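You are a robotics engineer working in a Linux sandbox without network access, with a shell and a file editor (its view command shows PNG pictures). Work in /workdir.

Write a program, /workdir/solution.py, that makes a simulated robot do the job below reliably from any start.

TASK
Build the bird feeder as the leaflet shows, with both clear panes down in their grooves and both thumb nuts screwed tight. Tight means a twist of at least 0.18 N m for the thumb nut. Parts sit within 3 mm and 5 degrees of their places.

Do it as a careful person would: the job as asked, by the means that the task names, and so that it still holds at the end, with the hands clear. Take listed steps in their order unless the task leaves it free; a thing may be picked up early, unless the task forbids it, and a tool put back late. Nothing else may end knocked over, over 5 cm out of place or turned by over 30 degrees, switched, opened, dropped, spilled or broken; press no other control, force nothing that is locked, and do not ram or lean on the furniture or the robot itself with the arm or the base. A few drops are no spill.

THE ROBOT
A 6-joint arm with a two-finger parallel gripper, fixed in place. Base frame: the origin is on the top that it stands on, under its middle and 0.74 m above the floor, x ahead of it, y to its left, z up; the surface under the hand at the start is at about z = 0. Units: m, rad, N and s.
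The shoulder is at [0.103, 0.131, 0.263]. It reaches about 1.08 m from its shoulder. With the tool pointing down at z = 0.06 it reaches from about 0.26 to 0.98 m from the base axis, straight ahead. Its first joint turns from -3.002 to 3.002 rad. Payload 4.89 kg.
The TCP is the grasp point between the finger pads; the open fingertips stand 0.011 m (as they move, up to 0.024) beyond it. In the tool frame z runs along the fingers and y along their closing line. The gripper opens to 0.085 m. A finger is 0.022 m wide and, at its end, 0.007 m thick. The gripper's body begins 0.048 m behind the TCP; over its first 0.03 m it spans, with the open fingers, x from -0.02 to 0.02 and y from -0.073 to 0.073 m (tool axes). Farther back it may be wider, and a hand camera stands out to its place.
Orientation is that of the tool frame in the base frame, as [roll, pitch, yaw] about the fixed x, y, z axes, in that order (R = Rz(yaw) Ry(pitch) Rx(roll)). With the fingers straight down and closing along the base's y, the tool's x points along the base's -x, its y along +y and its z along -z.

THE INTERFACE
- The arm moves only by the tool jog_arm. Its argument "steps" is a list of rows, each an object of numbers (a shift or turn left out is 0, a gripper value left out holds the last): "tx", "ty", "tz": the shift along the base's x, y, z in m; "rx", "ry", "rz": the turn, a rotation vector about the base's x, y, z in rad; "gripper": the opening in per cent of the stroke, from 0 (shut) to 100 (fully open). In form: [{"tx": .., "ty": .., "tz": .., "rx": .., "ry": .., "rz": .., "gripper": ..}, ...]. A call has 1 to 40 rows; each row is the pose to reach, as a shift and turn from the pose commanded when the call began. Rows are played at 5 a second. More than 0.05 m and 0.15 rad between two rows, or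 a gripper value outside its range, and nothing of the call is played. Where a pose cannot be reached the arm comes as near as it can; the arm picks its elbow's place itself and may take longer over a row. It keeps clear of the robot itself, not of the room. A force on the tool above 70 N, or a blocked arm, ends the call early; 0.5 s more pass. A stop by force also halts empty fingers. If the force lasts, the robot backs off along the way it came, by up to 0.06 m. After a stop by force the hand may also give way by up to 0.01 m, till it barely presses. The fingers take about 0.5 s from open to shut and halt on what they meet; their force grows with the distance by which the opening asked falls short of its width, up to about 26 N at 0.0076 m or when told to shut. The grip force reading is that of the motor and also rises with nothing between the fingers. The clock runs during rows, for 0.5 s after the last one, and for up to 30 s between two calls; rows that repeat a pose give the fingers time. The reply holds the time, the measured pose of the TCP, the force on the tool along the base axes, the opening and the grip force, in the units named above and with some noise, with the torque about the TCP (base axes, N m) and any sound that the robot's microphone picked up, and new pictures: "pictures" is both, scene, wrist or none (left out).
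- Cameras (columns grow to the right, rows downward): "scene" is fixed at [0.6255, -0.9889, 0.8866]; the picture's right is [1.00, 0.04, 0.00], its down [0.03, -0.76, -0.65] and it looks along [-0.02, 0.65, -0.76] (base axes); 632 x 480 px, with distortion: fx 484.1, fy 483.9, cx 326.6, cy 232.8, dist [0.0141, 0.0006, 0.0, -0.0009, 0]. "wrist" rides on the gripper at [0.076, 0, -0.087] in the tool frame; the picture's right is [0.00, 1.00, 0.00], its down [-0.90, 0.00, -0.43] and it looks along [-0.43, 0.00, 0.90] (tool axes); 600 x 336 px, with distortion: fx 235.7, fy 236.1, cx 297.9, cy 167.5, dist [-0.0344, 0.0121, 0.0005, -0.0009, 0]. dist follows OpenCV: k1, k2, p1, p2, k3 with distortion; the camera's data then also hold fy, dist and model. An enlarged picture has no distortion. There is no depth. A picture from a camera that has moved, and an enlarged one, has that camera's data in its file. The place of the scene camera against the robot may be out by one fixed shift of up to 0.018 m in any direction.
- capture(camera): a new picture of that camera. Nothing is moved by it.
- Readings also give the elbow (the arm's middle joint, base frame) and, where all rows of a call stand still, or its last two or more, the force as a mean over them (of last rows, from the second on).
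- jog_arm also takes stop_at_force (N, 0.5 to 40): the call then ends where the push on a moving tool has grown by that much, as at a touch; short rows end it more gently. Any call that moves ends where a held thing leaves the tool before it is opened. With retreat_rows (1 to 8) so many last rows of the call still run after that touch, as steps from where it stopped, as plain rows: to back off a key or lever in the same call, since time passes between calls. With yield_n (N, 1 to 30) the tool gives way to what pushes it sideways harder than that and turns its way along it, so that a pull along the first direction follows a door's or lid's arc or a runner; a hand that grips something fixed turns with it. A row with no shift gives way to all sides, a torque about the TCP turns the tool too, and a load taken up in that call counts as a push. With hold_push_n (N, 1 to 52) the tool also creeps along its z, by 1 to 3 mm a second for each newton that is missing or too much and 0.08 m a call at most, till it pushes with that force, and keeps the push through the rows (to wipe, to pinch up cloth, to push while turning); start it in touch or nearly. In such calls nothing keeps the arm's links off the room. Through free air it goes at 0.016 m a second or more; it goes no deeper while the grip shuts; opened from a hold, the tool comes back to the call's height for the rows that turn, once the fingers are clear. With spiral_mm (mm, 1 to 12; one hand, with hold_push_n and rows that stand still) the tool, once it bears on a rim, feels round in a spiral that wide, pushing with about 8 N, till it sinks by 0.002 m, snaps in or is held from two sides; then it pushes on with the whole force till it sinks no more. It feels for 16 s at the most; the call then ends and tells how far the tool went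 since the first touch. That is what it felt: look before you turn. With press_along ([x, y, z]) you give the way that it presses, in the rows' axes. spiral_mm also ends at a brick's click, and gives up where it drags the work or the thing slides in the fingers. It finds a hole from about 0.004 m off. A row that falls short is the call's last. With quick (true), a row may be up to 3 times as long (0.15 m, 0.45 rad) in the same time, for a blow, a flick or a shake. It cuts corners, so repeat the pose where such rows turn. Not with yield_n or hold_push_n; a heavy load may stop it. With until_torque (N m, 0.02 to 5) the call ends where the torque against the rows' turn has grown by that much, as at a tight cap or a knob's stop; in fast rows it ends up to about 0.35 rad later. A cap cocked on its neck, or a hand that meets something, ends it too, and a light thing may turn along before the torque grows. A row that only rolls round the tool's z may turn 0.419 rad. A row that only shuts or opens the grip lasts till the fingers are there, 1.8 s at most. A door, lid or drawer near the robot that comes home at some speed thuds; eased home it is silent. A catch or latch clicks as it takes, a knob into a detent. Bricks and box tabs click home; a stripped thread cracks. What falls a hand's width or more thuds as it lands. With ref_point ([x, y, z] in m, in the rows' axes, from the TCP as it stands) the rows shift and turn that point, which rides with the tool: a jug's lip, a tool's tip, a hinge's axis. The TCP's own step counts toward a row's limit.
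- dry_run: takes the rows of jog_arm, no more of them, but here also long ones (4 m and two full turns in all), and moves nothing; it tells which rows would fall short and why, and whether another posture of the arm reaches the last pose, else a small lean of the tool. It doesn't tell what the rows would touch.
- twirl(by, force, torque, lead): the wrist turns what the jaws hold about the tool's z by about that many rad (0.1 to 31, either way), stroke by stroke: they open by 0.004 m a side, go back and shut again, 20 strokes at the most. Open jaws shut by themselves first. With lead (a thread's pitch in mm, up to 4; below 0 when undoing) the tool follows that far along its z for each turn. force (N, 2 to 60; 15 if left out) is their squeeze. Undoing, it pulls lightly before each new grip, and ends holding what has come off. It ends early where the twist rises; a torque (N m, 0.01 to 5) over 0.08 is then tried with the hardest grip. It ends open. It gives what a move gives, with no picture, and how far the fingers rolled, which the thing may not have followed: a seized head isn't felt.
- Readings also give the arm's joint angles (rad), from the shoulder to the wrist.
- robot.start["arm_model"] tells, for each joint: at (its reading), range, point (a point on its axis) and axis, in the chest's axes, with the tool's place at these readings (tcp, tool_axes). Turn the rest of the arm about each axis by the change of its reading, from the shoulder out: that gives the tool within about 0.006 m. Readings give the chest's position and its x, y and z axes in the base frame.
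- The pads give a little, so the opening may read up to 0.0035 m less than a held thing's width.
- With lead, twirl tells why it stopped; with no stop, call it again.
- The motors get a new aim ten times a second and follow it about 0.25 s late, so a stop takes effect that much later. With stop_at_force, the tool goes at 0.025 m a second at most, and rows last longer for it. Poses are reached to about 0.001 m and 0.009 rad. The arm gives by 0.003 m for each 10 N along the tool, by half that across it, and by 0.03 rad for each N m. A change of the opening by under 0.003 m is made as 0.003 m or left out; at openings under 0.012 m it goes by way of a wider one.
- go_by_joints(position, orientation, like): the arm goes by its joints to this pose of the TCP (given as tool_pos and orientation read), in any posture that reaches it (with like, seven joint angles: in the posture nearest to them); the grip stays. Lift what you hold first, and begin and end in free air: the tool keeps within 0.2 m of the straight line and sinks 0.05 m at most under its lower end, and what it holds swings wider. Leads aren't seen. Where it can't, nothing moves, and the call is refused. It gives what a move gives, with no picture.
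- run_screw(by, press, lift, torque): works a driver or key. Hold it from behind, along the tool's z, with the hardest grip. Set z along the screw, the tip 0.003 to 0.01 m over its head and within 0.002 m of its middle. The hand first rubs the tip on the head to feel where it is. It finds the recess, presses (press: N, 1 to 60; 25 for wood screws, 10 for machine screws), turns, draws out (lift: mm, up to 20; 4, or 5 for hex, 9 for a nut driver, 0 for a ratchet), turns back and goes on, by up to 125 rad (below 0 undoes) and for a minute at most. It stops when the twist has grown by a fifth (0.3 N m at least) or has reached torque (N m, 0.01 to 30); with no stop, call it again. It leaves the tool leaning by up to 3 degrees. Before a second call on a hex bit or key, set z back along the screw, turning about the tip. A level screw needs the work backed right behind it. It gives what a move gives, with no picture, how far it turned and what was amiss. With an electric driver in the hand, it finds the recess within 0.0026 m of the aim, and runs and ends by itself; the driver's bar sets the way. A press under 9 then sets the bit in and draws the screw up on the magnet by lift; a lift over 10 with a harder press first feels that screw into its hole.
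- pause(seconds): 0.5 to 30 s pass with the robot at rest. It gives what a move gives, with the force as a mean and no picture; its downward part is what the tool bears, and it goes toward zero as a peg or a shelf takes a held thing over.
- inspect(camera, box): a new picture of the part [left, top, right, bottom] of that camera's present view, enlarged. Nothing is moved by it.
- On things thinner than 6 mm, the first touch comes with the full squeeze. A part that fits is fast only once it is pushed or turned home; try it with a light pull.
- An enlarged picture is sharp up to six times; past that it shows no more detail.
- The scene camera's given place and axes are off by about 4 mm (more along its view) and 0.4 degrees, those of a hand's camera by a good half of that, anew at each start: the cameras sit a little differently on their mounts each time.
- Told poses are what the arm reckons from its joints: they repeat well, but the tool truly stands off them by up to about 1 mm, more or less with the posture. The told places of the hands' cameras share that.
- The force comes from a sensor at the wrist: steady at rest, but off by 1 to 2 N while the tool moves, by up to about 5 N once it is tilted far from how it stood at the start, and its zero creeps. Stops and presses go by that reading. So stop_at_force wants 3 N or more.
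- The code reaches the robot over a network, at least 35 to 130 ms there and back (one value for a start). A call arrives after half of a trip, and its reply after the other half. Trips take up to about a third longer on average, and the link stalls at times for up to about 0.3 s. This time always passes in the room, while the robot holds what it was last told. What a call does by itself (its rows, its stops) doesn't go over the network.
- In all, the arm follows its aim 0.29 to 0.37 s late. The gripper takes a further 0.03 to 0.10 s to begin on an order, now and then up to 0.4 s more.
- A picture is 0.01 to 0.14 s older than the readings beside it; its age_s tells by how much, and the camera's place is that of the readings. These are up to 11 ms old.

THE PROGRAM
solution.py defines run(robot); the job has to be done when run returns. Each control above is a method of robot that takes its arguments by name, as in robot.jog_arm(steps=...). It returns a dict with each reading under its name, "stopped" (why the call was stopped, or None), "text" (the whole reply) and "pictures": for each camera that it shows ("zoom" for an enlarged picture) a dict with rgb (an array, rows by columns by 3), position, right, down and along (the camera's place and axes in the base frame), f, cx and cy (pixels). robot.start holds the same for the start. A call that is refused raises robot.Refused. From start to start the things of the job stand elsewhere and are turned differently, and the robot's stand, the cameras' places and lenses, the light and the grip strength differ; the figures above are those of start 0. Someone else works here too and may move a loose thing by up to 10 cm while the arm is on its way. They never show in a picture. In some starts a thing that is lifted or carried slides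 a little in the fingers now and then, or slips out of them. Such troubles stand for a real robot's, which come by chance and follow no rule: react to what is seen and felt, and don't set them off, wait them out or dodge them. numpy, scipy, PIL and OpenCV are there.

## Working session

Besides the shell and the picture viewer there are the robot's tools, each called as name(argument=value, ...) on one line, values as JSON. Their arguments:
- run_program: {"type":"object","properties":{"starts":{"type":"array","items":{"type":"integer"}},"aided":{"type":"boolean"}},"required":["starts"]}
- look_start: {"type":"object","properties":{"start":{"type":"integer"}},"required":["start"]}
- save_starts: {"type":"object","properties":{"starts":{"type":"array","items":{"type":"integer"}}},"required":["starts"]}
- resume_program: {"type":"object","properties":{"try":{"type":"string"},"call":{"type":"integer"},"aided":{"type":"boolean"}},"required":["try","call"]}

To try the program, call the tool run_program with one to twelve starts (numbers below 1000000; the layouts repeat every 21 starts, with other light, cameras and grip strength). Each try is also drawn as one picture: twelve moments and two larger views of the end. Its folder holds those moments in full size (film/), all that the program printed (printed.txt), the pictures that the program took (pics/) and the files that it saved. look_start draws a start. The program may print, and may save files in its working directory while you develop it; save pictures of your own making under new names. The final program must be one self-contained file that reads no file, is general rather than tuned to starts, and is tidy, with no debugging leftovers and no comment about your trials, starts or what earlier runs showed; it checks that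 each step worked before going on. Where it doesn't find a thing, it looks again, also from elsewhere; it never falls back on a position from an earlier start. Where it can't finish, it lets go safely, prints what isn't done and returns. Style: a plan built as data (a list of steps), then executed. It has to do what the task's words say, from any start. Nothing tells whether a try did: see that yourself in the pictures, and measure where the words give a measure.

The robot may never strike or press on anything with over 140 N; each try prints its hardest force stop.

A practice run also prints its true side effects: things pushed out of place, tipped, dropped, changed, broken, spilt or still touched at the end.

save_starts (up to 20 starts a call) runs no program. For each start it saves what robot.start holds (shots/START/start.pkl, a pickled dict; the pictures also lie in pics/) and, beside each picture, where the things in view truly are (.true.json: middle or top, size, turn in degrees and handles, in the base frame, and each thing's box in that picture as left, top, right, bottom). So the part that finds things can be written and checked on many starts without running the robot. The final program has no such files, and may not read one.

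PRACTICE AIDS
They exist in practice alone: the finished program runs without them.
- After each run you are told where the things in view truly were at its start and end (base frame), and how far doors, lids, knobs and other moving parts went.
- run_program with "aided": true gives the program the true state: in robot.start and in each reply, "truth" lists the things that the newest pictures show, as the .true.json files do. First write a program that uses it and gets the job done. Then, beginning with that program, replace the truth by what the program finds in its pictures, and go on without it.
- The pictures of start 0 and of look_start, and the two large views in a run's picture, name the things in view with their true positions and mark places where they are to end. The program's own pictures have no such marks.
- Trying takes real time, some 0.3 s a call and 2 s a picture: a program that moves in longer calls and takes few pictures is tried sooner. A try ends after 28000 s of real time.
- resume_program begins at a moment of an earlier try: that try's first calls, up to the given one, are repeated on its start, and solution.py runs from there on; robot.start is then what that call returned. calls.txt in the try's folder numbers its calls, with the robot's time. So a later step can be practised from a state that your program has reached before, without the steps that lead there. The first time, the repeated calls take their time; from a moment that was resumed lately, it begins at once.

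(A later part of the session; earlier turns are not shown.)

```bash
cd /workdir; cat src/55_plan.py src/60_routes.py src/65_grips.py src/67_shifts.py src/40_body.py
```

```text
# ---------------------------------------------------------------- the leaflet's steps

@dataclass(eq=False)
class Step:
    """A part and its place on the feeder floor, in mm and degrees."""
    kind: Kind
    place: tuple            # x, y, z and turn
    entry: float            # height of the part where it first meets what guides it
    rolls: tuple = (0,)     # how it may be rolled about its length while it is set down
    thread: float = 0.0     # how much of the way down it is screwed

    @cached_property
    def seat(self):
        return flat(*np.multiply(self.place[:3], MM), self.place[3] * DEG) @ self.kind.rests[0]

    @property
    def settings(self):
        """The poses in which the part may be let go of."""
        half = self.kind.shape.bounds[1][1]
        return [shifted(self.seat @ pose(turn=rot((roll * DEG, 0, 0))),
                        UP * (self.thread * MM + half * abs(math.sin(roll * DEG)))) for roll in self.rolls]

    @property
    def travel(self):
        return (self.entry - self.place[2] - self.thread) * MM

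    def holds(self, part, floor, above=0.0):
        """Whether the part is at this place, or so far above it at the most."""
        seat = part.kind.nearest(floor.T @ self.seat, part.T)
        off = part.skin - apply(seat, part.kind.shape.skin)
        return np.linalg.norm(off - UP * np.clip(off[:, 2].mean(), 0, above), axis=1).max() < 3.8 * MM


def pair(kind, x, y, z, turn, entry, **more):
    return [Step(kind, (x, y, z, turn), entry, **more), Step(kind, (-x, -y, z, turn + 180), entry, **more)]


PLAN = [Step(WEDGE, (0, 0, 18, 0), 24, rolls=(7, -7)),      # upright, the hand's camera would meet a rod
        *pair(PERCH, 0, 85, 30, 0, 42),
        *pair(DISH, 128, -45, 6.2, 0, 18),
        *pair(PEG, 128, 45, 5, 0, 18),
        *pair(ROLL, 128, 45, 18, 0, 85),
        *pair(GABLE, 70, 0, 18, 90, 169),
        *pair(PANE, 0, 36, 30, 0, 115),
        Step(ROOF, (0, 0, 89.7, 0), 131),
        *pair(WASHER, 70, 0, 148, 0, 169),
        *pair(NUT, 70, 0, 156.8, 0, 169, thread=7.5)]
PITCH = 1.25                # of the rods, in mm
TWISTS = (0.25, 0.25, 0.25, 0.22, 0.2, 0.2)     # N m, call by call: over the 0.18 asked for, less if the fingers slip


# ---------------------------------------------------------------- ways for the hand

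HOVER = 27 * MM             # room under a carried part, enough for it to slide in the fingers


def within_reach(T):
    """T, drawn in or pushed out just so far that the arm can stand there."""
    out = unit((T[:3, 3] - PIVOT) * [1, 1, 0])
    out *= 1 if Posture(T).spare <= 0 else -1
    return next((U for U in (shifted(T, out * far) for far in np.arange(0, 0.25, 0.005)) if Posture(U)), T)


def sweep(A, B, step, bulge, timing):
    """Poses round the robot from A to B, with the last joint turning the way that is open to it.

    The way bows aside by `bulge`; the hand turns between the two shares of it that `timing` gives.
    """
    ends, leans = [], []
    for T in (A, B):
        stance, out = Posture(T), T[:3, 3] - PIVOT
        about = stance.swing - stance.roll
        facing = about + wrap(math.atan2(-T[0, 1], T[1, 1]) - about)
        ends.append(np.array([math.atan2(out[1], out[0]), math.hypot(*out[:2]), facing]))
        leans.append(pose(turn=rot(-UP * facing) @ T[:3, :3]))
    change, aside = ends[1] - ends[0], unit(np.cross(UP, B[:3, 3] - A[:3, 3]))
    length = math.hypot(change[0] * max(ends[0][1], ends[1][1]), change[1], math.pi * bulge)
    turning = max(abs(change[2]), apart(*leans)[1]) / (timing[1] - timing[0])
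    for share in np.linspace(0, 1, int(max(length / step, turning / 0.12)) + 2):
        (angle, radius, _), turned = ends[0] + change * share, np.interp(share, timing, (0, 1))
        place = PIVOT * [1, 1, 0] + heading(angle) * radius + aside * bulge * math.sin(math.pi * share)
        yield flat(*place, ends[0][2] + change[2] * turned) @ between(*leans, turned)


def routes(bench, A, B, gap, part=None, inhand=None, lowest=0.0):
    """Clear ways from A to B. A part is carried as low as may be, and over the table."""
    without, step = ((part,), 15 * MM) if part else ((), 35 * MM)
    relief = Relief(bench.but(without), 16 * MM if part else 28 * MM)
    load = apply(inhand, part.kind.shape.skin) if part else np.zeros((0, 3))
    body = np.vstack([hand_shape(round(gap / MM)).skin, load])

    def profile(bulge, timing, lowest):
        poses = list(sweep(A, B, step, bulge, timing))
        for _ in range(3):
            need = np.array([max(T[2, 3] + relief.sunk(apply(T, body)) + HOVER, lowest) for T in poses])
            need[[0, -1]] = np.maximum(need[[0, -1]], (A[2, 3], B[2, 3]))
            along = np.cumsum([math.dist(T[:2, 3], U[:2, 3]) for T, U in zip(poses[:1] + poses, poses)])
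            heights = np.max(need - 1.5 * abs(along - along[:, None]), 1)
            poses = [within_reach(at_height(T, height)) for T, height in zip(poses, heights)]
        return [A, *poses, B]

    def cost(path):
        risks = [apply(T, load)[:, 2].min() + 0.04 + 2 * max(0.04 - bench.inland(apply(T, load).mean(0)), 0)
                 for T in path]
        return sum((a + b) * (apart(T, U)[0] + 0.03 * apart(T, U)[1])
                   for a, b, T, U in zip(risks, risks[1:], path, path[1:]))

    def clear(path):
        poses = [T for U, V in zip(path, path[1:]) for T in straight(U, V, 0.03)]
        rolls = [Posture(T).roll for T in [A] + poses]
        tight = min(bench.hand_room(T, gap, without) for T in (A, B))
        return abs(np.diff(rolls)).max() < 1 and all(bench.hand_room(T, gap, without) > min(1 * MM, tight - 1 * MM)
                                                     and Posture(T) for T in poses)

    if part:
        styles = [(bulge, timing) for bulge in (0, 0.06, -0.06, 0.12, -0.12) for timing in ((0, 1), (0.35, 0.9))]
        yield from filter(clear, sorted((profile(*style, lowest) for style in styles), key=cost)[:5])
    for height, bulge in ((0, 0), (0, 0.08), (0, -0.08), (0.26, 0), (0.33, 0)):
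        yield from filter(clear, [profile(bulge, (0, 1), max(lowest, height))])


# ---------------------------------------------------------------- grips

@dataclass(eq=False)
class Grip:
    tool: np.ndarray        # the tool in the part's frame
    pinch: Pinch
    cost: float = 0.0

    @property
    def width(self):
        return self.pinch.width * MM

    @property
    def graze(self):
        """The least room for the fingertips; under a thin part they may touch."""
        return min(0.8, self.pinch.depth - 2.1) * MM


@cache
def grips(kind):
    """The hand at every angle about each of the kind's pinches, with the middle or a corner of the pads on it."""
    found = []
    for rank, pinch in enumerate(kind.pinches):
        shallow = min(pinch.depth, 3)
        bites = [(0, pinch.depth, 0), (0, (pinch.depth + shallow) / 2, 0.8)][:1 + (pinch.depth > 5)]
        bites += [(k * (11 - shallow * 5 / 3), shallow, 1.6) for k in (1, -1)]
        for axis in np.outer((1, -1) if kind.turns else (1,), unit(pinch.axis)):
            down = unit(np.cross(axis, (1, 0, 0)))
            for angle in np.arange(48) * 7.5 * DEG:
                H = pose(np.multiply(pinch.point, MM), rot(axis * angle) @ np.column_stack([np.cross(axis, down), axis, down]))
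                found += [Grip(H @ pose((-x * MM, 0, depth * MM - tip_of(pinch.width * MM))), pinch,
                               cost + (rank > 0) * 1.5 + rank * 0.2) for x, depth, cost in bites]
    return found


@dataclass
class Berth:
    """Where a part is to be set down."""
    carrier: Thing          # None for the table
    seats: list             # poses on the carrier, any of which will do
    travel: float = 0.0     # how far it sinks into what guides it

    @property
    def T(self):
        return self.carrier.T if self.carrier else np.eye(4)


@dataclass
class Stance:
    """The hand at a part."""
    cost: float
    index: int              # which of the part's like poses the grip is laid out in
    opening: float
    way: np.ndarray         # the direction from which the hand comes


@dataclass
class Transfer:
    """How a part is taken and set down."""
    grip: Grip
    turn: np.ndarray        # turns the part's frame into the one that the grip is laid out in
    pick: Stance
    berth: Berth
    seat: np.ndarray
    put: Stance

    @property
    def cost(self):
        return self.grip.cost + self.pick.cost + self.put.cost

    def take(self, part):
        return part.T @ self.turn @ self.grip.tool

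    @property
    def hover(self):
        return shifted(self.berth.T @ self.seat @ self.grip.tool, UP * (self.berth.travel + HOVER))


def efforts(grip, frames, kind):
    """How awkwardly the hand would lean with the part at each of the frames; endless where it can't."""
    up = frames[:, 2] @ grip.tool
    tilt, cant = np.arccos(np.clip(-up[:, 2], -1, 1)), np.arcsin(np.minimum(abs(up[:, 1]), 1))
    lowest = np.min(up[:, :3] @ fingertips(grip.width).T, 1) + up[:, 3]
    fine = (tilt < 72 * DEG) & (cant < (65 if kind.turns else 25) * DEG) & (lowest > grip.graze)
    return np.where(fine, tilt / (20 * DEG) + cant / (8 * DEG), np.inf)


def stance(bench, kind, grip, frames, without=(), slanting=False):
    """The best way for the hand to stand at a part that is at one of the frames, or None."""
    tools, effort, best = frames @ grip.tool, efforts(grip, frames, kind), None
    postures = {i: Posture(tools[i]) for i in np.flatnonzero(effort < np.inf)}
    for least, i in sorted((effort[i] + posture.strain(), i) for i, posture in postures.items() if posture)[:30]:
        if best and least > best.cost - 0.3:
            break
        T = tools[i]
        if bench.room(apply(T, fingertips(grip.width)), 0.0, without) < grip.graze:
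            continue
        for narrow, play in enumerate((16 * MM, 9 * MM)):
            gap = min(grip.width + play, STROKE)
            near = bench.hand_room(T, gap, without)
            for slant, way in enumerate([UP] + [-T[:3, 2]] * slanting):
                room = near
                for back in (0.015, 0.035, 0.06):
                    room = room > 2 * MM and min(room, bench.hand_room(shifted(T, way * back), gap, without))
                cost = least + 0.8 * max(6 - room / MM, 0) + narrow + slant
                if room > 2 * MM and (not best or cost < best.cost):
                    best = Stance(cost, i, gap, way)
                if room > 6 * MM:
                    break
            if room > 6 * MM:
                break
    return best


def transfers(bench, part, berth):
    """Ways to bring a part to the berth, the easiest first."""
    kind, ready = part.kind, []
    turns = turns_of(kind, part.T)
    seats = np.concatenate([seat @ turns_of(kind, seat) for seat in berth.seats])
    here, there = part.T @ turns, berth.T @ seats
    bounds = [(grip.cost + efforts(grip, here, kind).min(), grip) for grip in grips(kind)]
    bounds = [(bound + efforts(grip, there, kind).min(), grip) for bound, grip in bounds if bound < np.inf]
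    for bound, grip in sorted((pair for pair in bounds if pair[0] < np.inf), key=lambda pair: pair[0]):
        ready.sort(key=lambda transfer: transfer.cost)
        while ready and ready[0].cost < bound + 1:
            yield ready.pop(0)
        pick = stance(bench, kind, grip, here, slanting=not part.carrier)
        put = pick and stance(bench, kind, grip, there, (part,))
        if put:
            ready.append(Transfer(grip, turns[pick.index], pick, berth, seats[put.index], put))
    yield from sorted(ready, key=lambda transfer: transfer.cost)


def clearings(bench, part, most=3):
    """Free places on the table that are handy for the arm."""
    relief = Relief(bench.but([part]))
    places = square(relief.HALF * relief.CELL - 1e-9, relief.CELL)
    room = np.minimum(ndimage.distance_transform_edt(relief.heights == 0) * relief.CELL, bench.inland(places) + 15 * MM)
    worth = np.minimum(room, 0.1) - 0.15 * abs(np.linalg.norm((places - PIVOT)[..., :2], axis=-1) - 0.55)
    worth -= 0.04 * np.linalg.norm(places - part.place, axis=-1) + (room < 0.8 * part.kind.shape.radius + 12 * MM)
    for _ in range(most):
        best = np.unravel_index(worth.argmax(), worth.shape)
        if worth[best] > -0.5:
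            yield places[best]
        worth -= np.linalg.norm(places - places[best], axis=-1) < 0.08


def stages(bench, part):
    """Berths where a part can be set down to be taken anew, those nearest to its usual lie first."""
    kind, places = part.kind, list(clearings(bench, part))

    def new(T):
        return (math.dist(apply(T, kind.shape.middle)[:2], part.place[:2]) > 0.03
                or apart(kind.nearest(T, part.T), part.T)[1] > 50 * DEG)

    for rank, rest in enumerate(kind.rests):
        if rank < kind.propped:
            yield from (Berth(holder, [T @ rest], 20 * MM) for holder, T in bench.vacancies(part)
                        if new(holder.T @ T @ rest))
            continue
        for place in places:
            yaws = np.arange(12 if kind.turns or abs(rest[2, 2]) < 0.9 else 1) * 30 * DEG
            seats = [flat(*place, yaw) @ rest for yaw in yaws]
            seats = [T for T in seats if new(T) and bench.room(apply(T, kind.shape.skin), 0.0, (part,)) > 8 * MM]
            if seats:
                yield Berth(None, seats)


# ---------------------------------------------------------------- parts that no grip reaches

def toward(place, shift):
    return flat(*place, math.atan2(shift[1], shift[0]))


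def drags(bench, part, untried):
    """Ways to slide a part to a roomier or handier place: the shut hand's pose on its top, and the shift."""
    relief, still, skin = Relief(bench.but([part])), np.zeros(3), part.skin
    taken = relief.heights > skin[:, 2].min() + 3 * MM
    room = (ndimage.distance_transform_edt(~taken) - ndimage.distance_transform_edt(taken)) * relief.CELL
    top = skin[skin[:, 2] > skin[:, 2].max() - 2 * MM].mean(0)

    def spare(shift):
        return min(room[relief.cells(skin + shift)].min(), bench.inland(part.place + shift) + 20 * MM)

    def worth(shift):
        awkward = max(abs(math.hypot(*(part.place + shift - PIVOT)[:2]) - 0.58) - 0.22, 0)
        return min(spare(shift), 0.08) - awkward - 0.1 * np.linalg.norm(shift)

    shifts = [heading(angle * DEG) * far * MM for angle in range(0, 360, 15) for far in (15, 30, 50, 80, 120)]
    shifts = [shift for shift in shifts if worth(shift) > worth(still) and untried(toward(part.place, shift))
              and min(spare(shift * share) for share in np.linspace(0.1, 1, 10)) >= min(spare(still), 8 * MM)]
    for lean in (0, 15, -15, 30, -30, 45, -45, 60, -60):
        hands = [hand(still, facing * DEG, lean * DEG) for facing in range(0, 360, 20)]
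        hands = [shifted(H, top - apply(H, (11 * MM * np.sign(lean), 0, tip_of(0)))) for H in hands]
        for H in sorted(filter(Posture, hands), key=lambda H: Posture(H).strain()):
            if all(bench.hand_room(shifted(H, -H[:3, 2] * back), 0.0, (part,)) > 3 * MM for back in (0, 0.03, 0.07)):
                for shift in sorted(shifts, key=worth, reverse=True)[:20]:
                    steps = (shift / 3, shift / 1.5, shift, shift + UP * 0.04)
                    if all(bench.hand_room(shifted(H, step), 0.0, (part,)) > 3 * MM for step in steps):
                        yield H, shift
                        break


# ---------------------------------------------------------------- the robot's body

STROKE = 85 * MM
PIVOT = np.array([0.06, 0.0, 0.263])            # where the first two joint axes cross
UPPER_ARM, FOREARM, SIDESTEP, WRIST, HAND = 0.425, 0.392, 0.134, 0.1, 0.242
PEDESTAL = Kind("robot's stand", Shape().cylinder((0, 0), 128, 0, 20).box((-135, 152), (-222, 137), (68, 102))
                .cylinder((60, 0), 80, 102, 330))


def tip_of(gap):
    """How far the fingertips stand beyond the TCP at an opening."""
    return math.sqrt((57 * MM) ** 2 - (gap / 2 - 5.9 * MM) ** 2) - 32.4 * MM


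def fingertips(gap):
    """Points on the ends of the fingers, a little back from the faces of the pads."""
    return np.array([(x * MM, k * (gap / 2 + y * MM), tip_of(gap)) for x in (-11, 0, 11) for y in (2, 7.5)
                     for k in (1, -1)])


@cache
def hand_shape(gap_mm):
    """The gripper with its camera in the tool frame. The first five solids are those that the camera sees."""
    half, tip = gap_mm / 2, tip_of(gap_mm * MM) / MM
    s = Shape()
    for k in (1, -1):
        finger = [(half, tip - 38), (half + 12.5, tip - 38), (half + 12.5, tip - 19), (half + 7.5, tip), (half, tip)]
        links = [(12, -85), (66 + half / 6, -85), (66 + half / 6, -60), (half + 34, tip - 46), (half + 14, tip - 34),
                 (half + 2, tip - 38)]
        for corners, width in ((finger, 11), (links, 19.5)):
            s.prism([(k * y, z) for y, z in corners][::k], -width, width, ALONG_X)
    s.prism([(-38, -84), (38, -84), (38, -68), (19, -48), (-19, -48), (-38, -68)], -20, 20, ALONG_X)
    s.box((-54, -30), (-18, 18), (-120, -84)).cylinder((0, 0), 38, -200, -84)
    s.prism([(73, -116), (96, -105), (85, -83), (62, -94)], -14, 14, ALONG_Y)
    return s.prism([(37, -127), (68, -112), (68, -103), (37, -117)], -6, 6, ALONG_Y)


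@cache
def link_shape(length_mm, radius_mm):
    return Shape().cylinder((0, 0), radius_mm, -radius_mm, length_mm + radius_mm)


class Posture:
    """How the arm stands with the tool at T. It is false where the arm can't stand so."""

    def __init__(self, T):
        self.T, self.wrist = T, T[:3, 3] - HAND * T[:3, 2]
        radius = max(math.hypot(*(self.wrist - PIVOT)[:2]), SIDESTEP)
        self.swing = math.atan2(*(self.wrist - PIVOT)[1::-1]) - math.asin(SIDESTEP / radius)
        self.ahead, self.side = heading(self.swing), heading(self.swing + math.pi / 2)
        self.link = unit((T[:3, 2] @ self.ahead) * UP - T[2, 2] * self.ahead)
        self.knuckle = self.wrist - WRIST * self.link - SIDESTEP * self.side
        out = self.knuckle - PIVOT
        self.bend = math.acos(min(max((out @ out - UPPER_ARM ** 2 - FOREARM ** 2) / (2 * UPPER_ARM * FOREARM), -1), 1))
        self.rise = math.atan2(out[2], out @ self.ahead)
        self.rise += math.atan2(FOREARM * math.sin(self.bend), UPPER_ARM + FOREARM * math.cos(self.bend))
        self.roll = math.atan2(T[:3, 1] @ self.link, -T[:3, 0] @ self.link)
        steepest = np.interp(self.swing / DEG, (20, 35, 70, 95), (150, 105, 105, 96)) * DEG
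        self.spare = min(radius - min(max(0.645 - self.wrist[2], 0.21), 0.295), 0.4 * (steepest - self.rise),
                         math.hypot(*(T[:3, 3] - PIVOT)[:2]) - 0.125)

    def __bool__(self):
        return bool(self.spare > 0 and 0.15 < self.bend < 2.8 and abs(self.roll) < 3.02 and abs(self.swing) < 2.9)

    def strain(self):
        """Grows toward the ends of the arm's range."""
        return (12 * max(0.5 - self.bend, 0) + 0.2 * abs(self.roll) + 4 * max(abs(self.roll) - 2.7, 0)
                + 60 * max(0.02 - self.spare, 0))

    def links(self):
        """Ends and radius of each link."""
        elbow = PIVOT + UPPER_ARM * (self.ahead * math.cos(self.rise) + UP * math.sin(self.rise))
        aside, down = SIDESTEP * self.side, self.T[:3, 2]
        return ((PIVOT + aside, elbow + aside, 0.062), (elbow + aside, elbow, 0.065), (elbow, self.knuckle, 0.05),
                (self.knuckle, self.knuckle + aside, 0.05),
                (self.knuckle + aside - 0.02 * self.link, self.wrist, 0.048),
                (self.wrist - 0.02 * down, self.wrist + 0.06 * down, 0.048))

    def balls(self):
        """Centres and radii that cover the links."""
        balls = np.vstack([np.linspace([*a, size], [*b, size], int(math.dist(a, b) / 0.04) + 2)
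                           for a, b, size in self.links()])
        return balls[:, :3], balls[:, 3]

    def solids(self):
        found = []
        for a, b, size in self.links():
            across = unit(np.cross(b - a, (0.6, 0.3, 0.1)))
            T = pose(a, np.column_stack([across, np.cross(unit(b - a), across), unit(b - a)]))
            found.append(link_shape(round(math.dist(a, b) / MM), size / MM + 8).solids_at(T))
        return np.concatenate(found)
```

```bash
cd /workdir; cat src/20_kit.py src/35_search.py
```

```text
# ---------------------------------------------------------------- the kit

def floor_shape():
    s = Shape("brown", 4).box((-160, 160), (-100, 100), (0, 18), edges=False)
    for k in (1, -1):
        s.line((-148, 100 * k, 18), (148, 100 * k, 18)).line((160 * k, -88, 18), (160 * k, 88, 18))
        s.cylinder((70 * k, 0), 3.9, 18, 168, rims=(1,), painted=False)
        s.cylinder((25 * k, 0), 3, 18, 24, rims=(1,), flanks=False, painted=False)
        s.box((54.7 * k, 60.5 * k), (-45, 45), (18, 24), painted=False)
        s.box((79.5 * k, 85.4 * k), (-45, 45), (18, 24), painted=False)
        s.ring((128 * k, 45 * k, 18), 6.1).ring((128 * k, -45 * k, 18), 21.1)
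        for j in (1, -1):
            for x, y, top in (((60.3, 82), (72.8, 78.3), 41.7), ((60.3, 82), (91.5, 97.6), 41.7),
                              ((76, 82), (78.3, 91.5), 41.7), ((60.3, 76), (78.3, 91.5), 30)):
                s.box(np.multiply(x, k), np.multiply(y, j), (18, top), painted=False)
    return s


def leaflet_shape():
    """The leaning sheet with its printed grid, and the room behind it."""
    s = Shape(spacing=10)
    rise = np.array([0, math.sin(30 * DEG), math.cos(30 * DEG)])
    s.prism([(0.5, 0), (190, 0), (154, 266)], -213, 213, ALONG_X, edges=False, painted=False)
    lines = [((-213, v), (213, v)) for v in (0, 7, 96, 186, 274, 307)]
    lines += [((u, 0), (u, 307)) for u in (-213, 213)] + [((u, 7), (u, 274)) for u in (-205, -123, 41, 205)]
    lines += [((u, 96), (u, 274)) for u in (-41, 123)]
    for ends in lines:
        s.line(*[(u, 0, 0) + rise * v for u, v in ends])
    return s


def gable_shape():
    """The grooves are in the face toward +y."""
    s = Shape("wood").prism([(-50, 0), (50, 0), (50, 85), (14, 110), (-14, 110), (-50, 85)], -9, 9, ALONG_Y)
    for k in (1, -1):
        near, far = (33.8 * k, 96.3), (38.2 * k, 93.2)
        s.path((near[0], 9, 20), *[(x, y, z) for (x, z), y in ((near, 9), (near, 4), (far, 4), (far, 9))],
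               (far[0], 9, 20))
    return s.ring((0, 0, 110), 4.4)


def roof_shape():
    s = Shape("green").box((-95, 95), (-14, 14), (38.3, 58))
    s.prism([(14, 38.3), (68, 0), (70.2, 7.2), (14, 45.5)], -95, 95, ALONG_X, edges=False)
    s.prism([(-68, 0), (-14, 38.3), (-14, 45.5), (-70.2, 7.2)], -95, 95, ALONG_X, edges=False)
    for k in (1, -1):
        s.path((95, 14 * k, 45.5), (95, 70.2 * k, 7.2), (-95, 70.2 * k, 7.2), (-95, 14 * k, 45.5), (95, 14 * k, 45.5))
        s.ring((70 * k, 0, 58), 4.4)
    return s


def perch_rack_shape():
    s = Shape("wood").box((-55, 55), (-40, 40), (0, 4))
    for x in ((-55, -45), (45, 55)):
        for y in ((-40, -28.3), (-15.7, 15.7), (28.3, 40)):
            s.box(x, y, (4, 21.3))
    return s


def peg_block_shape():
    return Shape("wood").box((-45, 45), (-20, 20), (0, 25)).ring((24, 0, 25), 7.3).ring((-24, 0, 25), 7.3)


def stand_shape():
    s = Shape("wood").box((-45, 45), (-95, 95), (0, 6))
    for slot, half in ((-72, 9.8), (-15, 9.8), (35, 2.3), (75, 2.3)):
        for k in (1, -1):
            s.box((-45, 45), (slot + k * half, slot + k * (half + 6.8)), (6, 26), painted=False)
    return s


def round_shapes():
    perch, peg = Shape("wood").turned(6, 150, 1.2, rims=()), Shape("red", 2).turned(6, 80, 1.2)
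    dish = Shape("blue").cylinder((0, 0), 24.8, 17, 33.7).cylinder((0, 0), 20.6, 0, 17, rims=(0,))
    roll, washer = Shape("wood", 1.5).turned(23.1, 45, 2), Shape("black", 1.5).turned(11, 9, 0.15)
    nut = Shape("brass", 1.5).cylinder((0, 0), 13.5, 5.8, 15.2, rims=(0,)).cylinder((0, 0), 8, 0, 6, painted=False)
    rings = ((perch, 4.8, (0, 150)), (peg, 4.9, (0, 80)), (dish, 21.6, (33.7,)), (roll, 7.6, (1.9, 43.1)),
             (washer, 4.45, (0.6, 8.4)), (nut, 12.65, (16,)), (nut, 4.8, (0, 16)))
    for shape, radius, heights in rings:
        for height in heights:
            shape.ring((0, 0, height), radius)
    return perch, dish, peg, roll, washer, nut


@dataclass
class Pinch:
    """Where the fingers may close on a part, in mm."""
    point: tuple
    width: float
    depth: float                # how far the fingertips may go beyond the point
    axis: tuple = (0, 1, 0)


@dataclass(eq=False)
class Kind:
    """A sort of thing. Its origin is under its middle when its z is up."""
    name: str
    shape: Shape
    turns: int = 2              # it looks the same at this many turns about z; 0 if it is round
    pinches: tuple = ()         # the best first
    lies: tuple = ((0, 0),)     # roll and pitch at which it can rest, the usual one first
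    flips: bool = False         # it looks the same upside down
    propped: int = 0            # so many of its lies need its holder
    holds: tuple = ()           # (kind, pose) of what a holder comes with

    @cached_property
    def rests(self):
        """For each of its lies, its pose on the table with its middle over the origin."""
        turns = Rotation.from_euler("xy", self.lies, degrees=True).as_matrix()
        return [pose([*-(R @ self.shape.middle)[:2], -np.min(self.shape.skin @ R[2])], R) for R in turns]

    @cached_property
    def likes(self):
        """The turns after which it looks the same."""
        turns = [flat(yaw=yaw) for yaw in np.linspace(0, 2 * math.pi, self.turns or 24, endpoint=False)]
        over = pose(2 * self.shape.middle, rot((math.pi, 0, 0)))
        return np.array(turns + [T @ over for T in turns] * self.flips)

    @cached_property
    def lookalikes(self):
        """The turns after which it fills about the same box."""
        size, middle = np.ptp(self.shape.skin, axis=0), pose(self.shape.middle)
        return np.array([middle @ pose(turn=R) @ inverse(middle) for R in Rotation.create_group("O").as_matrix()
                         if np.allclose(abs(R) @ size, size, rtol=0.15)])

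    def nearest(self, T, like):
        """Of the poses in which it looks as at T, the one turned nearest to `like`."""
        T = min(T @ self.likes, key=lambda U: apart(U, like)[1])
        return T if self.turns else T @ flat(yaw=yaw_of(inverse(T) @ like))


def along_z(width, depth, *heights):
    return tuple(Pinch((0, 0, height), width, depth) for height in heights)


UPRIGHT, LYING, ON_ITS_SIDE, UPSIDE_DOWN = (0, 0), (0, 90), (90, 0), (180, 0)
ROUND = dict(zip(("perch", "dish", "peg", "roll", "washer", "nut"), round_shapes()))

WEDGE = Kind("seed wedge", Shape("wood").prism([(-20, 0), (20, 0), (20, 12), (0, 26), (-20, 12)], -45, 45, ALONG_X), 2,
             (Pinch((22, 0, 7.5), 40, 4), Pinch((0, 0, 7.5), 40, 4), Pinch((20, 0, 13), 26, 6, UP),
              *(Pinch((22, 0, 6), 41.5, 4, (0, 1, 0.18 * k)) for k in (1, -1))),
             (UPRIGHT, LYING, ON_ITS_SIDE, (145, 0)))
PERCH = Kind("perch", ROUND["perch"], 0, along_z(12, 8, 75, 45, 20), (LYING,), True)
DISH = Kind("water dish", ROUND["dish"], 0, along_z(50, 8, 26, 21) + along_z(41, 4, 7), (UPRIGHT, LYING, UPSIDE_DOWN))
PEG = Kind("suet peg", ROUND["peg"], 0, along_z(12, 10, 68, 45), (UPRIGHT, LYING), True, 1)
ROLL = Kind("suet roll", ROUND["roll"], 0, along_z(46, 11, 30), (UPRIGHT, LYING), True)
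GABLE = Kind("gable", gable_shape(), 1,
             (Pinch((0, 0, 98), 18, 10), *(Pinch((k * x, 0, z), 18, 10) for x, z in ((38, 76), (38, 40), (38, 14))
                                           for k in (1, -1)), Pinch((0, 0, 12), 18, 10)),
             (UPRIGHT, LYING, (0, -90), ON_ITS_SIDE, (-90, 0)))
PANE = Kind("pane", Shape("glass").box((-65, 65), (-1.5, 1.5), (0, 76)), 2,
            (Pinch((0, 0, 66), 3, 10), Pinch((45, 0, 62), 3, 10), Pinch((53, 0, 38), 3, 10),
             Pinch((0, 0, 38), 76, 1.2, UP), Pinch((30, 0, 38), 76, 1.2, UP)), (UPRIGHT, LYING, ON_ITS_SIDE), True, 2)
ROOF = Kind("roof", roof_shape(), 2, (Pinch((0, 0, 52), 28, 5), Pinch((35, 0, 52), 28, 5)))
WASHER = Kind("washer", ROUND["washer"], 0, along_z(22, 5, 6.5), (UPRIGHT, LYING), True)
NUT = Kind("thumb nut", ROUND["nut"], 0, along_z(27, 5, 11, 8), (UPRIGHT, LYING, UPSIDE_DOWN))

FLOOR = Kind("feeder floor", floor_shape())
LEAFLET = Kind("leaflet", leaflet_shape(), 1)
PEG_BLOCK = Kind("peg block", peg_block_shape(), holds=tuple((PEG, flat(x * MM, 0, 5 * MM)) for x in (24, -24)))
PERCH_RACK = Kind("perch rack", perch_rack_shape(),
                  holds=tuple((PERCH, flat(0, y * MM, 14 * MM) @ PERCH.rests[0]) for y in (22, -22)))
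STAND = Kind("gable stand", stand_shape(), 1, holds=tuple(
    (kind, flat(0, y * MM, 6 * MM)) for kind, y in ((GABLE, -72), (GABLE, -15), (PANE, 35), (PANE, 75))))


# ---------------------------------------------------------------- finding things

ON_TABLE = leeway(10, 10, 0, 0, 0, 5)
ANYHOW = leeway(5, 5, 5, 8, 8, 8)


def sure(found):
    """Whether a fit shows the thing: by edges and colour together, or by many edges alone."""
    return found.count > 70 and (found.match > 0.42 and found.score > 1.1
                                 or found.match > 0.5 + 4 / math.sqrt(found.count))


def plain(found):
    """Whether a fit leaves no need to look farther."""
    return sure(found) and found.match > 0.58


def surround(skin):
    """Points on the table just outside a thing."""
    ways = np.array([heading(a) for a in np.arange(24) * 15 * DEG])
    corners = skin[np.argmax(skin @ ways.T, 0)] * [1, 1, 0] + ways * 7 * MM
    return np.vstack([corners + (np.roll(corners, 1, 0) - corners) * k for k in (0, 0.33, 0.67)])


def likeness(shape, T, views, others, offsets=np.zeros((1, 3)), slack=2 * MM):
    """How well the shape's edges and its colours agree with the views, at T moved by each of the offsets."""
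    solids = np.concatenate([shape.solids_at(T), others])
    around = surround(apply(T, shape.skin))
    total, weights = np.zeros((2, len(offsets))), 0.0
    for view in views:
        points, along = outline(thinned(shape.edges, 160), T, view.eye)
        seen = view.sees(points, solids)
        if seen.sum() < 12:
            continue
        points, along = points[seen], along[seen]
        edges = view.edginess(view.pixels_for(slack, points.mean(0)))
        edges = edges[(view.directions(points, along), *view.cells(points + offsets[:, None]))].mean(1, dtype=float)
        colours = []
        for colour, paint in shape.paint.items():
            inside, outside = apply(T, thinned(paint, 40)), around[view.sees(around, solids)]
            inside = inside[view.sees(inside, others)]
            if len(inside) > 4 and (colour != "glass" or len(shape.paint) == 1):
                shares = [view.share(colour)[view.cells(p + offsets[:, None])].sum(1) / max(len(p), 1)
                          for p in (inside, outside)]
                colours.append(shares[0] - shares[1])
        weight = seen.mean() * min(view.focal[0] / math.dist(points.mean(0), view.eye), 1000)
        total += weight * np.array([edges, np.mean(colours, 0) if colours else edges])
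        weights += weight
    return total / max(weights, 1e-9)


def spots(shape, views, others, centre, radius, most):
    """Places near the centre where the views show the shape's colour."""
    size = np.ptp(shape.skin[:, :2], axis=0).min()
    step = float(np.clip(size / 5, 5 * MM, 15 * MM))
    grid = square(radius + size, step) + [*centre[:2], shape.paint[shape.colour][:, 2].mean()]
    points = grid.reshape(-1, 3)
    shown, looks = np.zeros(len(points)), np.zeros(len(points))
    for view in views:
        seen = view.project(points)[1]
        share = view.share(shape.colour)[view.cells(points)] * seen
        tinted = share > 0.2
        behind = view.eye + (points[tinted] - view.eye) * view.eye[2] / (view.eye[2] - points[0, 2])
        seen[tinted] = view.sees(behind, others)
        weight = seen / np.linalg.norm(points - view.eye, axis=1) ** 2
        shown, looks = shown + share * weight, looks + weight
    shown = (shown / np.maximum(looks, 1e-9)).reshape(grid.shape[:2])
    shown = ndimage.gaussian_filter(shown, size / 4 / step) - 0.7 * ndimage.gaussian_filter(shown, size / step)
    within = np.linalg.norm(grid[..., :2] - centre[:2], axis=-1) < radius + size / 2
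    peaks = np.argwhere((shown == ndimage.maximum_filter(shown, 5)) & (shown > 0.05) & within)
    return [grid[i, j] * [1, 1, 0] for i, j in sorted(peaks, key=lambda p: -shown[tuple(p)])[:most]]


def match_near(shape, yaws, views, others, place, radius):
    """The best fit of the shape, upright on the table and turned by one of the yaws, around a place."""
    around = place + square(radius + shape.radius / 2, radius + shape.radius / 2).reshape(-1, 3) + UP * 0.01
    views = sorted((view for view in views if view.sees(around, others).any()),
                   key=lambda view: math.dist(view.eye, place) + (not view.sees(around[4:5], others)[0]))[:4]
    step, pitch = max(2.5 * MM, radius / 7), yaws[1] - yaws[0] if len(yaws) > 1 else 0.0
    while True:
        offsets, trials = square(radius, step).reshape(-1, 3), []
        for yaw in yaws:
            score = likeness(shape, flat(*place, yaw), views, others, offsets, step * 0.7).sum(0)
            trials.append((score.max(), place + offsets[score.argmax()], yaw))
        _, place, yaw = max(trials, key=lambda trial: trial[0])
        if step < 4.5 * MM:
            break
        radius, step, yaws = 3.5 * step, step / 3, np.unique(yaw + pitch * np.linspace(-1, 1, 5))
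    found = fit(shape, flat(*place, yaw), views, ON_TABLE, max(1.5 * step, 4 * MM), others)
    found.colour = likeness(shape, found.T, views, others)[1, 0]
    return found


def search(shape, turns, views, others, centre, radius, most=6):
    """Fits of the shape upright on the table within the radius of the centre, the best first."""
    size = np.linalg.norm(shape.skin[:, :2], axis=1).max()
    yaws = np.arange(0, 2 * math.pi / turns, max(7 * MM / size, 5 * DEG)) if turns else [0.0]
    fits = [match_near(shape, yaws, views, others, place, max(0.55 * size, 12 * MM))
            for place in spots(shape, views, others, centre, radius, most)]
    return sorted(fits, key=lambda found: -found.score)


class Tumble:
    """Searches for a part that may lie any way on the table or on other things."""
    random = np.random.default_rng(0)

    def __init__(self, kind, views, things):
        self.kind, self.shape = kind, kind.shape
        # It lies on top of all things, or under the eaves, or on the bare table close beside something.
        self.top, self.ground = Relief(things), Relief([thing for thing in things if thing.skin[:, 2].min() < 0.06])
        self.ground.heights = ndimage.minimum_filter(self.ground.heights, 3)
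        self.views = [view.beside(things, kind.shape.colour) for view in views]

    def dropped(self, places, turns):
        """Poses with the part's middle over the places, set down on the nearest of the levels."""
        poses = np.tile(np.eye(4), (len(places), 1, 1))
        poses[:, :3, :3], poses[:, :3, 3] = turns, places - turns @ self.shape.middle
        skin = thinned(self.shape.skin, 90) @ turns.swapaxes(1, 2) + poses[:, None, :3, 3]
        rises = np.array([self.top.sunk(skin), self.ground.sunk(skin), -skin[..., 2].min(1)])
        poses[:, 2, 3] += np.choose(abs(rises).argmin(0), rises)
        return poses

    def scores(self, poses, slack):
        edges, paint = thinned(self.shape.edges, 48), thinned(self.shape.paint[self.shape.colour], 16)
        inside = paint @ poses[:, :3, :3].swapaxes(1, 2) + poses[:, None, :3, 3]
        total, looks = np.zeros(len(poses)), np.zeros(len(poses))
        for view in self.views:
            points, along = outline(edges, poses, view.eye)
            seen = view.project(inside)[1].mean(1)
            maps = view.edginess(view.pixels_for(slack, np.median(poses[:, :3, 3], 0)))
            score = maps[(view.directions(points, along), *view.cells(points))].mean(1, dtype=float)
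            total += seen ** 4 * (score + 0.4 * view.share(self.shape.colour)[view.cells(inside)].mean(1))
            looks += seen ** 4
        return total / np.maximum(looks, 2)

    def scatter(self, centre, radius, count):
        """Random poses, most of them where the views show the part's colour."""
        places = (square(radius, max(radius / 90, 4 * MM)) + centre * [1, 1, 0]).reshape(-1, 3)
        places = np.vstack([places + np.outer(level.under(places) + 8 * MM, UP) for level in (self.top, self.ground)])
        seen = np.array([view.project(places)[1] for view in self.views])
        shown = np.array([view.share(self.shape.colour)[view.cells(places)] for view in self.views])
        chance = ((seen * shown).sum(0) / np.maximum(seen.sum(0), 2)) ** 3
        chance += 0.02 * np.exp(-np.sum((places - centre)[:, :2] ** 2, 1) / 0.1 ** 2)
        places = self.random.choice(places, count, p=chance / chance.sum())
        places += self.random.normal(0, self.shape.radius / 3, (count, 3))
        rests = self.random.choice(np.array(self.kind.rests)[:, :3, :3], count)
        tilts = self.random.normal(0, 1, (count, 3)) * self.random.choice([0, 0, 0.15, 0.6], (count, 1))
        yaws = np.outer(self.random.uniform(0, 2 * math.pi, count), UP)
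        return self.dropped(places, (Rotation.from_rotvec(tilts) * Rotation.from_rotvec(yaws)).as_matrix() @ rests)

    def climb(self, poses, slack, tries):
        """Each pose moved to the best of some random ones around it, the best first."""
        poses = np.repeat(poses, tries, 0)
        moved = (np.arange(len(poses)) % tries > 0)[:, None]
        shifts, turns = self.random.normal(0, slack, (2, len(poses), 3)) * moved
        turns[:, :2] *= self.random.random((len(poses), 1)) < 0.5
        turns = Rotation.from_rotvec(turns * 1.3 / self.shape.radius).as_matrix() @ poses[:, :3, :3]
        poses = self.dropped(poses[:, :3, :3] @ self.shape.middle + poses[:, :3, 3] + shifts, turns)
        scores = np.concatenate([self.scores(part, slack) for part in np.array_split(poses, len(poses) // 3000 + 1)])
        best = scores.reshape(-1, tries).argmax(1) + np.arange(0, len(poses), tries)
        return poses[best[np.argsort(-scores[best])]]

    def candidates(self, centre, radius, most=6):
        """The likeliest poses that differ from one another."""
        slack = min(self.shape.radius / 4, 9 * MM)
        poses = self.climb(self.scatter(centre, radius, 24000), slack, 1)
        for count, share in ((600, 1), (400, 1), (300, 0.7), (200, 0.5), (120, 0.35), (80, 0.25), (60, 0.2)):
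            poses = self.climb(poses[:count], max(slack * share, 1.2 * MM), 12)
        chosen = []
        for T in poses:
            gaps = (apart(self.kind.nearest(T, U), U) for U in chosen)
            if len(chosen) < most and all(distance > 5 * MM or angle > 8 * DEG for distance, angle in gaps):
                chosen.append(T)
        return chosen
```

```bash
cd /workdir; cat src/10_shapes.py; cat dev/mk.py; cat dev/sum.py
```

```text
# ---------------------------------------------------------------- shapes

ALONG_X = np.array([[0.0, 0, 1], [1, 0, 0], [0, 1, 0]])
ALONG_Y = np.array([[1.0, 0, 0], [0, 0, -1], [0, 1, 0]])
FACES = 18
NO_SOLIDS = np.zeros((0, FACES, 4))


class Shape:
    """Convex solids and the edges that show on them. Sizes are given in mm and kept in m."""

    def __init__(self, colour=None, spacing=3.0):
        self.colour, self.spacing = colour, spacing
        self.solids = NO_SOLIDS                     # outward normal and offset of each face
        self.edges = np.zeros((0, 7))               # point, direction, signed radius of a round flank
        self.skin = np.zeros((0, 3))                # points all over the surface
        self.paint = {}                             # colour: points that show it

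    def line(self, a, b, radius=0.0):
        a, b = np.array(a, float), np.array(b, float)
        count = max(1, int(np.linalg.norm(b - a) / self.spacing + 0.37))
        points = a + (b - a) * ((np.arange(count) + 0.5) / count)[:, None]
        rest = np.tile([*unit(b - a), radius * MM], (count, 1))
        self.edges = np.vstack([self.edges, np.hstack([points * MM, rest])])
        return self

    def path(self, *points):
            self.line(a, b)
        return self

    def ring(self, centre, radius, axes=np.eye(3), count=None):
        count = count or max(16, int(2 * math.pi * radius / self.spacing))
        angles = (np.arange(count) + 0.5) * 2 * math.pi / count
        out = np.column_stack([np.cos(angles), np.sin(angles), np.zeros(count)])
        rows = [(out @ axes.T * radius + centre) * MM, np.cross(UP, out) @ axes.T, np.zeros((count, 1))]
        self.edges = np.vstack([self.edges, np.hstack(rows)])
        return self

    def prism(self, outline, low, high, axes=np.eye(3), edges=True, painted=True):
        """A convex, anticlockwise outline drawn out along the third of the axes."""
        outline = np.array(outline, float)
        foot, top = (np.column_stack([outline, np.full(len(outline), h)]) @ axes.T for h in (low, high))
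        normals = unit(np.cross(np.roll(foot, -1, 0) - foot, axes[:, 2]))
        faces = [[*n, n @ p * MM] for n, p in zip(normals, foot)]
        faces += [[*-axes[:, 2], -low * MM]] + [[*axes[:, 2], high * MM]] * (FACES - 1 - len(outline))
        self.solids = np.concatenate([self.solids, [faces]])
        middle = (foot.mean(0) + top.mean(0)) / 2
        skin = []
        for i in range(len(outline)):
            if edges:
                self.line(foot[i - 1], foot[i]).line(top[i - 1], top[i]).line(foot[i], top[i])
            across = np.linspace(foot[i - 1], foot[i], int(np.linalg.norm(foot[i] - foot[i - 1]) / 9) + 1, False)
            for rise in np.linspace(0, high - low, int((high - low) / 9) + 2):
                skin.append(across + rise * axes[:, 2])
            skin += [(across + foot.mean(0)) / 2 + rise * axes[:, 2] for rise in (0, high - low)]
        skin = np.vstack(skin)
        self.skin = np.vstack([self.skin, skin * MM])
        if painted:
            some = skin[np.random.default_rng(0).permutation(len(skin))[:40]]
            self.painted(self.colour, (middle + 0.75 * (some - middle)) * MM)
        return self

    def box(self, x, y, z, **how):
        (x0, x1), (y0, y1) = sorted(x), sorted(y)
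        return self.prism([(x0, y0), (x1, y0), (x1, y1), (x0, y1)], *z, **how)

    def cylinder(self, centre, radius, low, high, axes=np.eye(3), rims=(0, 1), flanks=True, painted=True):
        angles = np.arange(FACES - 2) * 2 * math.pi / (FACES - 2)
        outline = np.column_stack([np.cos(angles), np.sin(angles)]) * radius + centre
        self.prism(outline, low, high, axes, edges=False, painted=painted)
        ends = [axes @ (*centre, h) for h in (low, high)]
        for rim in rims:
            self.ring(ends[rim], radius, axes)
        return self.line(*ends, radius).line(*ends, -radius) if flanks else self

    def turned(self, radius, height, chamfer, **how):
        """An upright cylinder with both rims chamfered."""
        self.cylinder((0, 0), radius, chamfer, height - chamfer, **how)
        self.skin = np.vstack([self.skin, [(0, 0, 0), (0, 0, height * MM)]])
        return self

    def add(self, other, T):
        edges = np.hstack([apply(T, other.edges[:, :3]), other.edges[:, 3:6] @ T[:3, :3].T, other.edges[:, 6:]])
        self.edges = np.vstack([self.edges, edges])
        self.solids = np.concatenate([self.solids, other.solids_at(T)])
        self.skin = np.vstack([self.skin, apply(T, other.skin)])
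        for colour, points in other.paint.items():
            self.painted(colour, apply(T, points))
        return self

    def painted(self, colour, points):
        self.paint[colour] = np.vstack([self.paint.get(colour, points[:0]), points])

    @cached_property
    def bounds(self):
        return self.skin.min(0), self.skin.max(0)

    @cached_property
    def middle(self):
        return sum(self.bounds) / 2

    @cached_property
    def radius(self):
        return np.linalg.norm(self.skin - self.middle, axis=1).max()

    def footprint(self, T):
        return cv2.convexHull(apply(T, self.skin)[:, :2].astype(np.float32) * 1000)

    def solids_at(self, T):
        normals = self.solids[..., :3] @ T[:3, :3].T
        return np.concatenate([normals, (self.solids[..., 3] + normals @ T[:3, 3])[..., None]], -1)


def outline(edges, T, eye):
    """Edge points and their directions at one pose or at many, with round flanks as seen from the eye."""
    turn, radius = np.swapaxes(T[..., :3, :3], -1, -2), edges[:, 6:]
    points, along = edges[:, :3] @ turn + T[..., None, :3, 3], edges[:, 3:6] @ turn
    if not radius.any():
        return points, along
    toward = eye - points
    toward -= along * np.sum(toward * along, -1, keepdims=True)
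    near = np.minimum(abs(radius) / np.maximum(np.linalg.norm(toward, axis=-1, keepdims=True), 1e-9), 1)
    toward = unit(toward)
    return points + abs(radius) * near * toward + radius * np.sqrt(1 - near ** 2) * np.cross(along, toward), along


def crossed(eye, points, solids, grow):
    """For each solid and point, whether the way from the eye to the point runs through the grown solid."""
    room = (solids[..., 3] + grow - solids[..., :3] @ eye).astype(np.float32)[..., None]
    speed = (solids[..., :3] @ (points - eye).T).astype(np.float32)
    when = room / np.where(abs(speed) < 1e-9, np.float32(1e-9), speed)
    enter = np.where(speed <= -1e-9, when, 0).max(1)
    leave = np.where(speed > -1e-9, when, 1).min(1)
    return np.maximum(enter, 0) < np.minimum(leave, 1)


def hidden(eye, points, solids, grow=-0.3 * MM):
    """Which of the points the solids hide from the eye."""
    if not len(solids) or not len(points):
        return np.zeros(len(points), bool)
    if len(points) > 1500:
        return np.concatenate([hidden(eye, some, solids, grow) for some in np.array_split(points, 2)])
    middle = points.mean(0, keepdims=True)
    near = crossed(eye, middle, solids, np.linalg.norm(points - middle, axis=1).max() + max(grow, 0))[:, 0]
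    return crossed(eye, points, solids[near], grow).any(0)


def distances(points, solids):
    """How far each point is outside the nearest solid (never more than the true distance)."""
    if not len(solids) or not len(points):
        return np.ones(len(points))
    return (solids[..., :3] @ points.T - solids[..., 3:]).max(1).min(0)


class Relief:
    """The height of what stands on the table, on a grid, with everything made `margin` wider."""
    CELL, HALF = 4 * MM, 330

    def __init__(self, things, margin=0.0):
        self.heights = np.zeros((2 * self.HALF + 1,) * 2, np.float32)
        for thing in things:
            cells = self.cells(thing.skin)
            window = tuple(slice(max(k.min() - 1, 0), min(k.max() + 2, len(self.heights))) for k in cells)
            places = (np.moveaxis(np.mgrid[window], 0, -1) - self.HALF) * self.CELL
            for faces in thing.kind.shape.solids_at(thing.T):
                slope, rise = faces[:, :2], np.where(abs(faces[:, 2]) < 1e-6, 1e-6, faces[:, 2])
                levels = (faces[:, 3] + np.linalg.norm(slope, axis=1) * self.CELL / 2 - places @ slope.T) / rise
                top, bottom = levels[..., rise > 0].min(-1), levels[..., rise < 0].max(-1)
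                self.heights[window] = np.maximum(self.heights[window], np.where(top > bottom, top, 0))
        disc = cv2.getStructuringElement(cv2.MORPH_ELLIPSE, (2 * round(margin / self.CELL) + 1,) * 2)
        self.heights = cv2.dilate(self.heights, disc)

    def cells(self, points):
        cells = np.clip(np.rint(points[..., :2] / self.CELL).astype(int) + self.HALF, 0, 2 * self.HALF)
        return cells[..., 0], cells[..., 1]

    def under(self, points):
        return self.heights[self.cells(points)]

    def sunk(self, points):
        """How far a set of points has to rise to be above everything."""
        return np.max(self.under(points) - points[..., 2], -1)
"""mk.py [upto=N] [resume=RUN:s5|c123] [drops=step:share,...] [exp=file] [final=1] -> builds solution.py"""
import sys, glob, pickle, base64, re
o=dict(a.split('=') for a in sys.argv[1:]); res=''
src=''.join(open(f).read() for f in sorted(glob.glob('/workdir/src/*.py')))
if 'final' in o: open('/workdir/solution.py','w').write(src); sys.exit()
if 'resume' in o:
    d,i=o['resume'].split(':'); st=pickle.load(open('/workdir/runs/'+d+'/log.pkl','rb'))['states'][i]
    res=base64.b64encode(pickle.dumps(st)).decode(); print('resume at call',st['call'])
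names='survey look_round take_stock settle_scene_camera do advance choose sight find_part find_holder make_out pick measure insert let_go free_hand twirl tighten check audit review drag stand_up shows_from_all_sides'.split()
tr=[n for n in names if re.search(r'def %s\(self'%n,src)]
open('/workdir/solution.py','w').write(src+f"\nUPTO={o.get('upto',99)}\nRESUME={res!r}\nTRACED={tr}\nDROPS={{{o.get('drops','')}}}\n"+open('/workdir/exp/dev_tail.py').read()+(open(o['exp']).read() if 'exp' in o else ''))
"""sum.py RUN... one line per odd step"""
import sys,re
ALL='-a' in sys.argv
for run in [a for a in sys.argv[1:] if a!='-a']:
    text=open(f'/workdir/runs/{run}/trace.txt').read(); print('==',run,'cpu',re.findall(r'\(cpu (\d+)',text)); steps=text.split('STEP ')[1:]
    for s in steps:
        head=s.split('\n')[0]
        fits=re.findall(r'fit\[(\w+)\] (.*?) m=(\S+) n=(\d+)',s)
        inh=[max(float(m) for m in re.findall(r'fit\[measure\] .*? m=(\S+)',x) or [0]) for x in s.split('> measure')[1:]]
        fl=[float(m) for w,k,m,n in fits if w=='refit']; ov=[float(m) for w,k,m,n in fits if w=='overlook']; ck=[float(m) for w,k,m,n in fits if w=='judge']; si=[float(m) for w,k,m,n in fits if w=='sight']
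        chk=re.findall(r'< check (.*)',s); feels=s.count('hold_p='); tr=re.findall(r' ! (.{0,70})',s); ch=re.findall(r'< choose cost (\S+)',s)
        off=max([abs(float(x)) for c in chk for x in re.findall(r'\[(.*?)\]',c)[0].split()] or [9])
        odd='> drag' in s or '> stand_up' in s or tr or feels or len(inh)!=1 or inh[0]<.7 or min(fl or [0])<.7 or max(ck or [0])<.7 or off>1.5 or 'gone' in s or min(si or [0])<.6
        if odd or ALL: print(' ',head,'|c',*ch,'|si',*si,'|hand',*inh,'|fl %.2f ov %.2f'%(min(fl or [0]),min(ov or [0])),'|feel',feels,'|ck %.2f off %.1f'%(max(ck or [0]),off),*re.findall(r'sight gone .*|> drag|> stand_up|> shows',s)[:6],*tr[:4])
```

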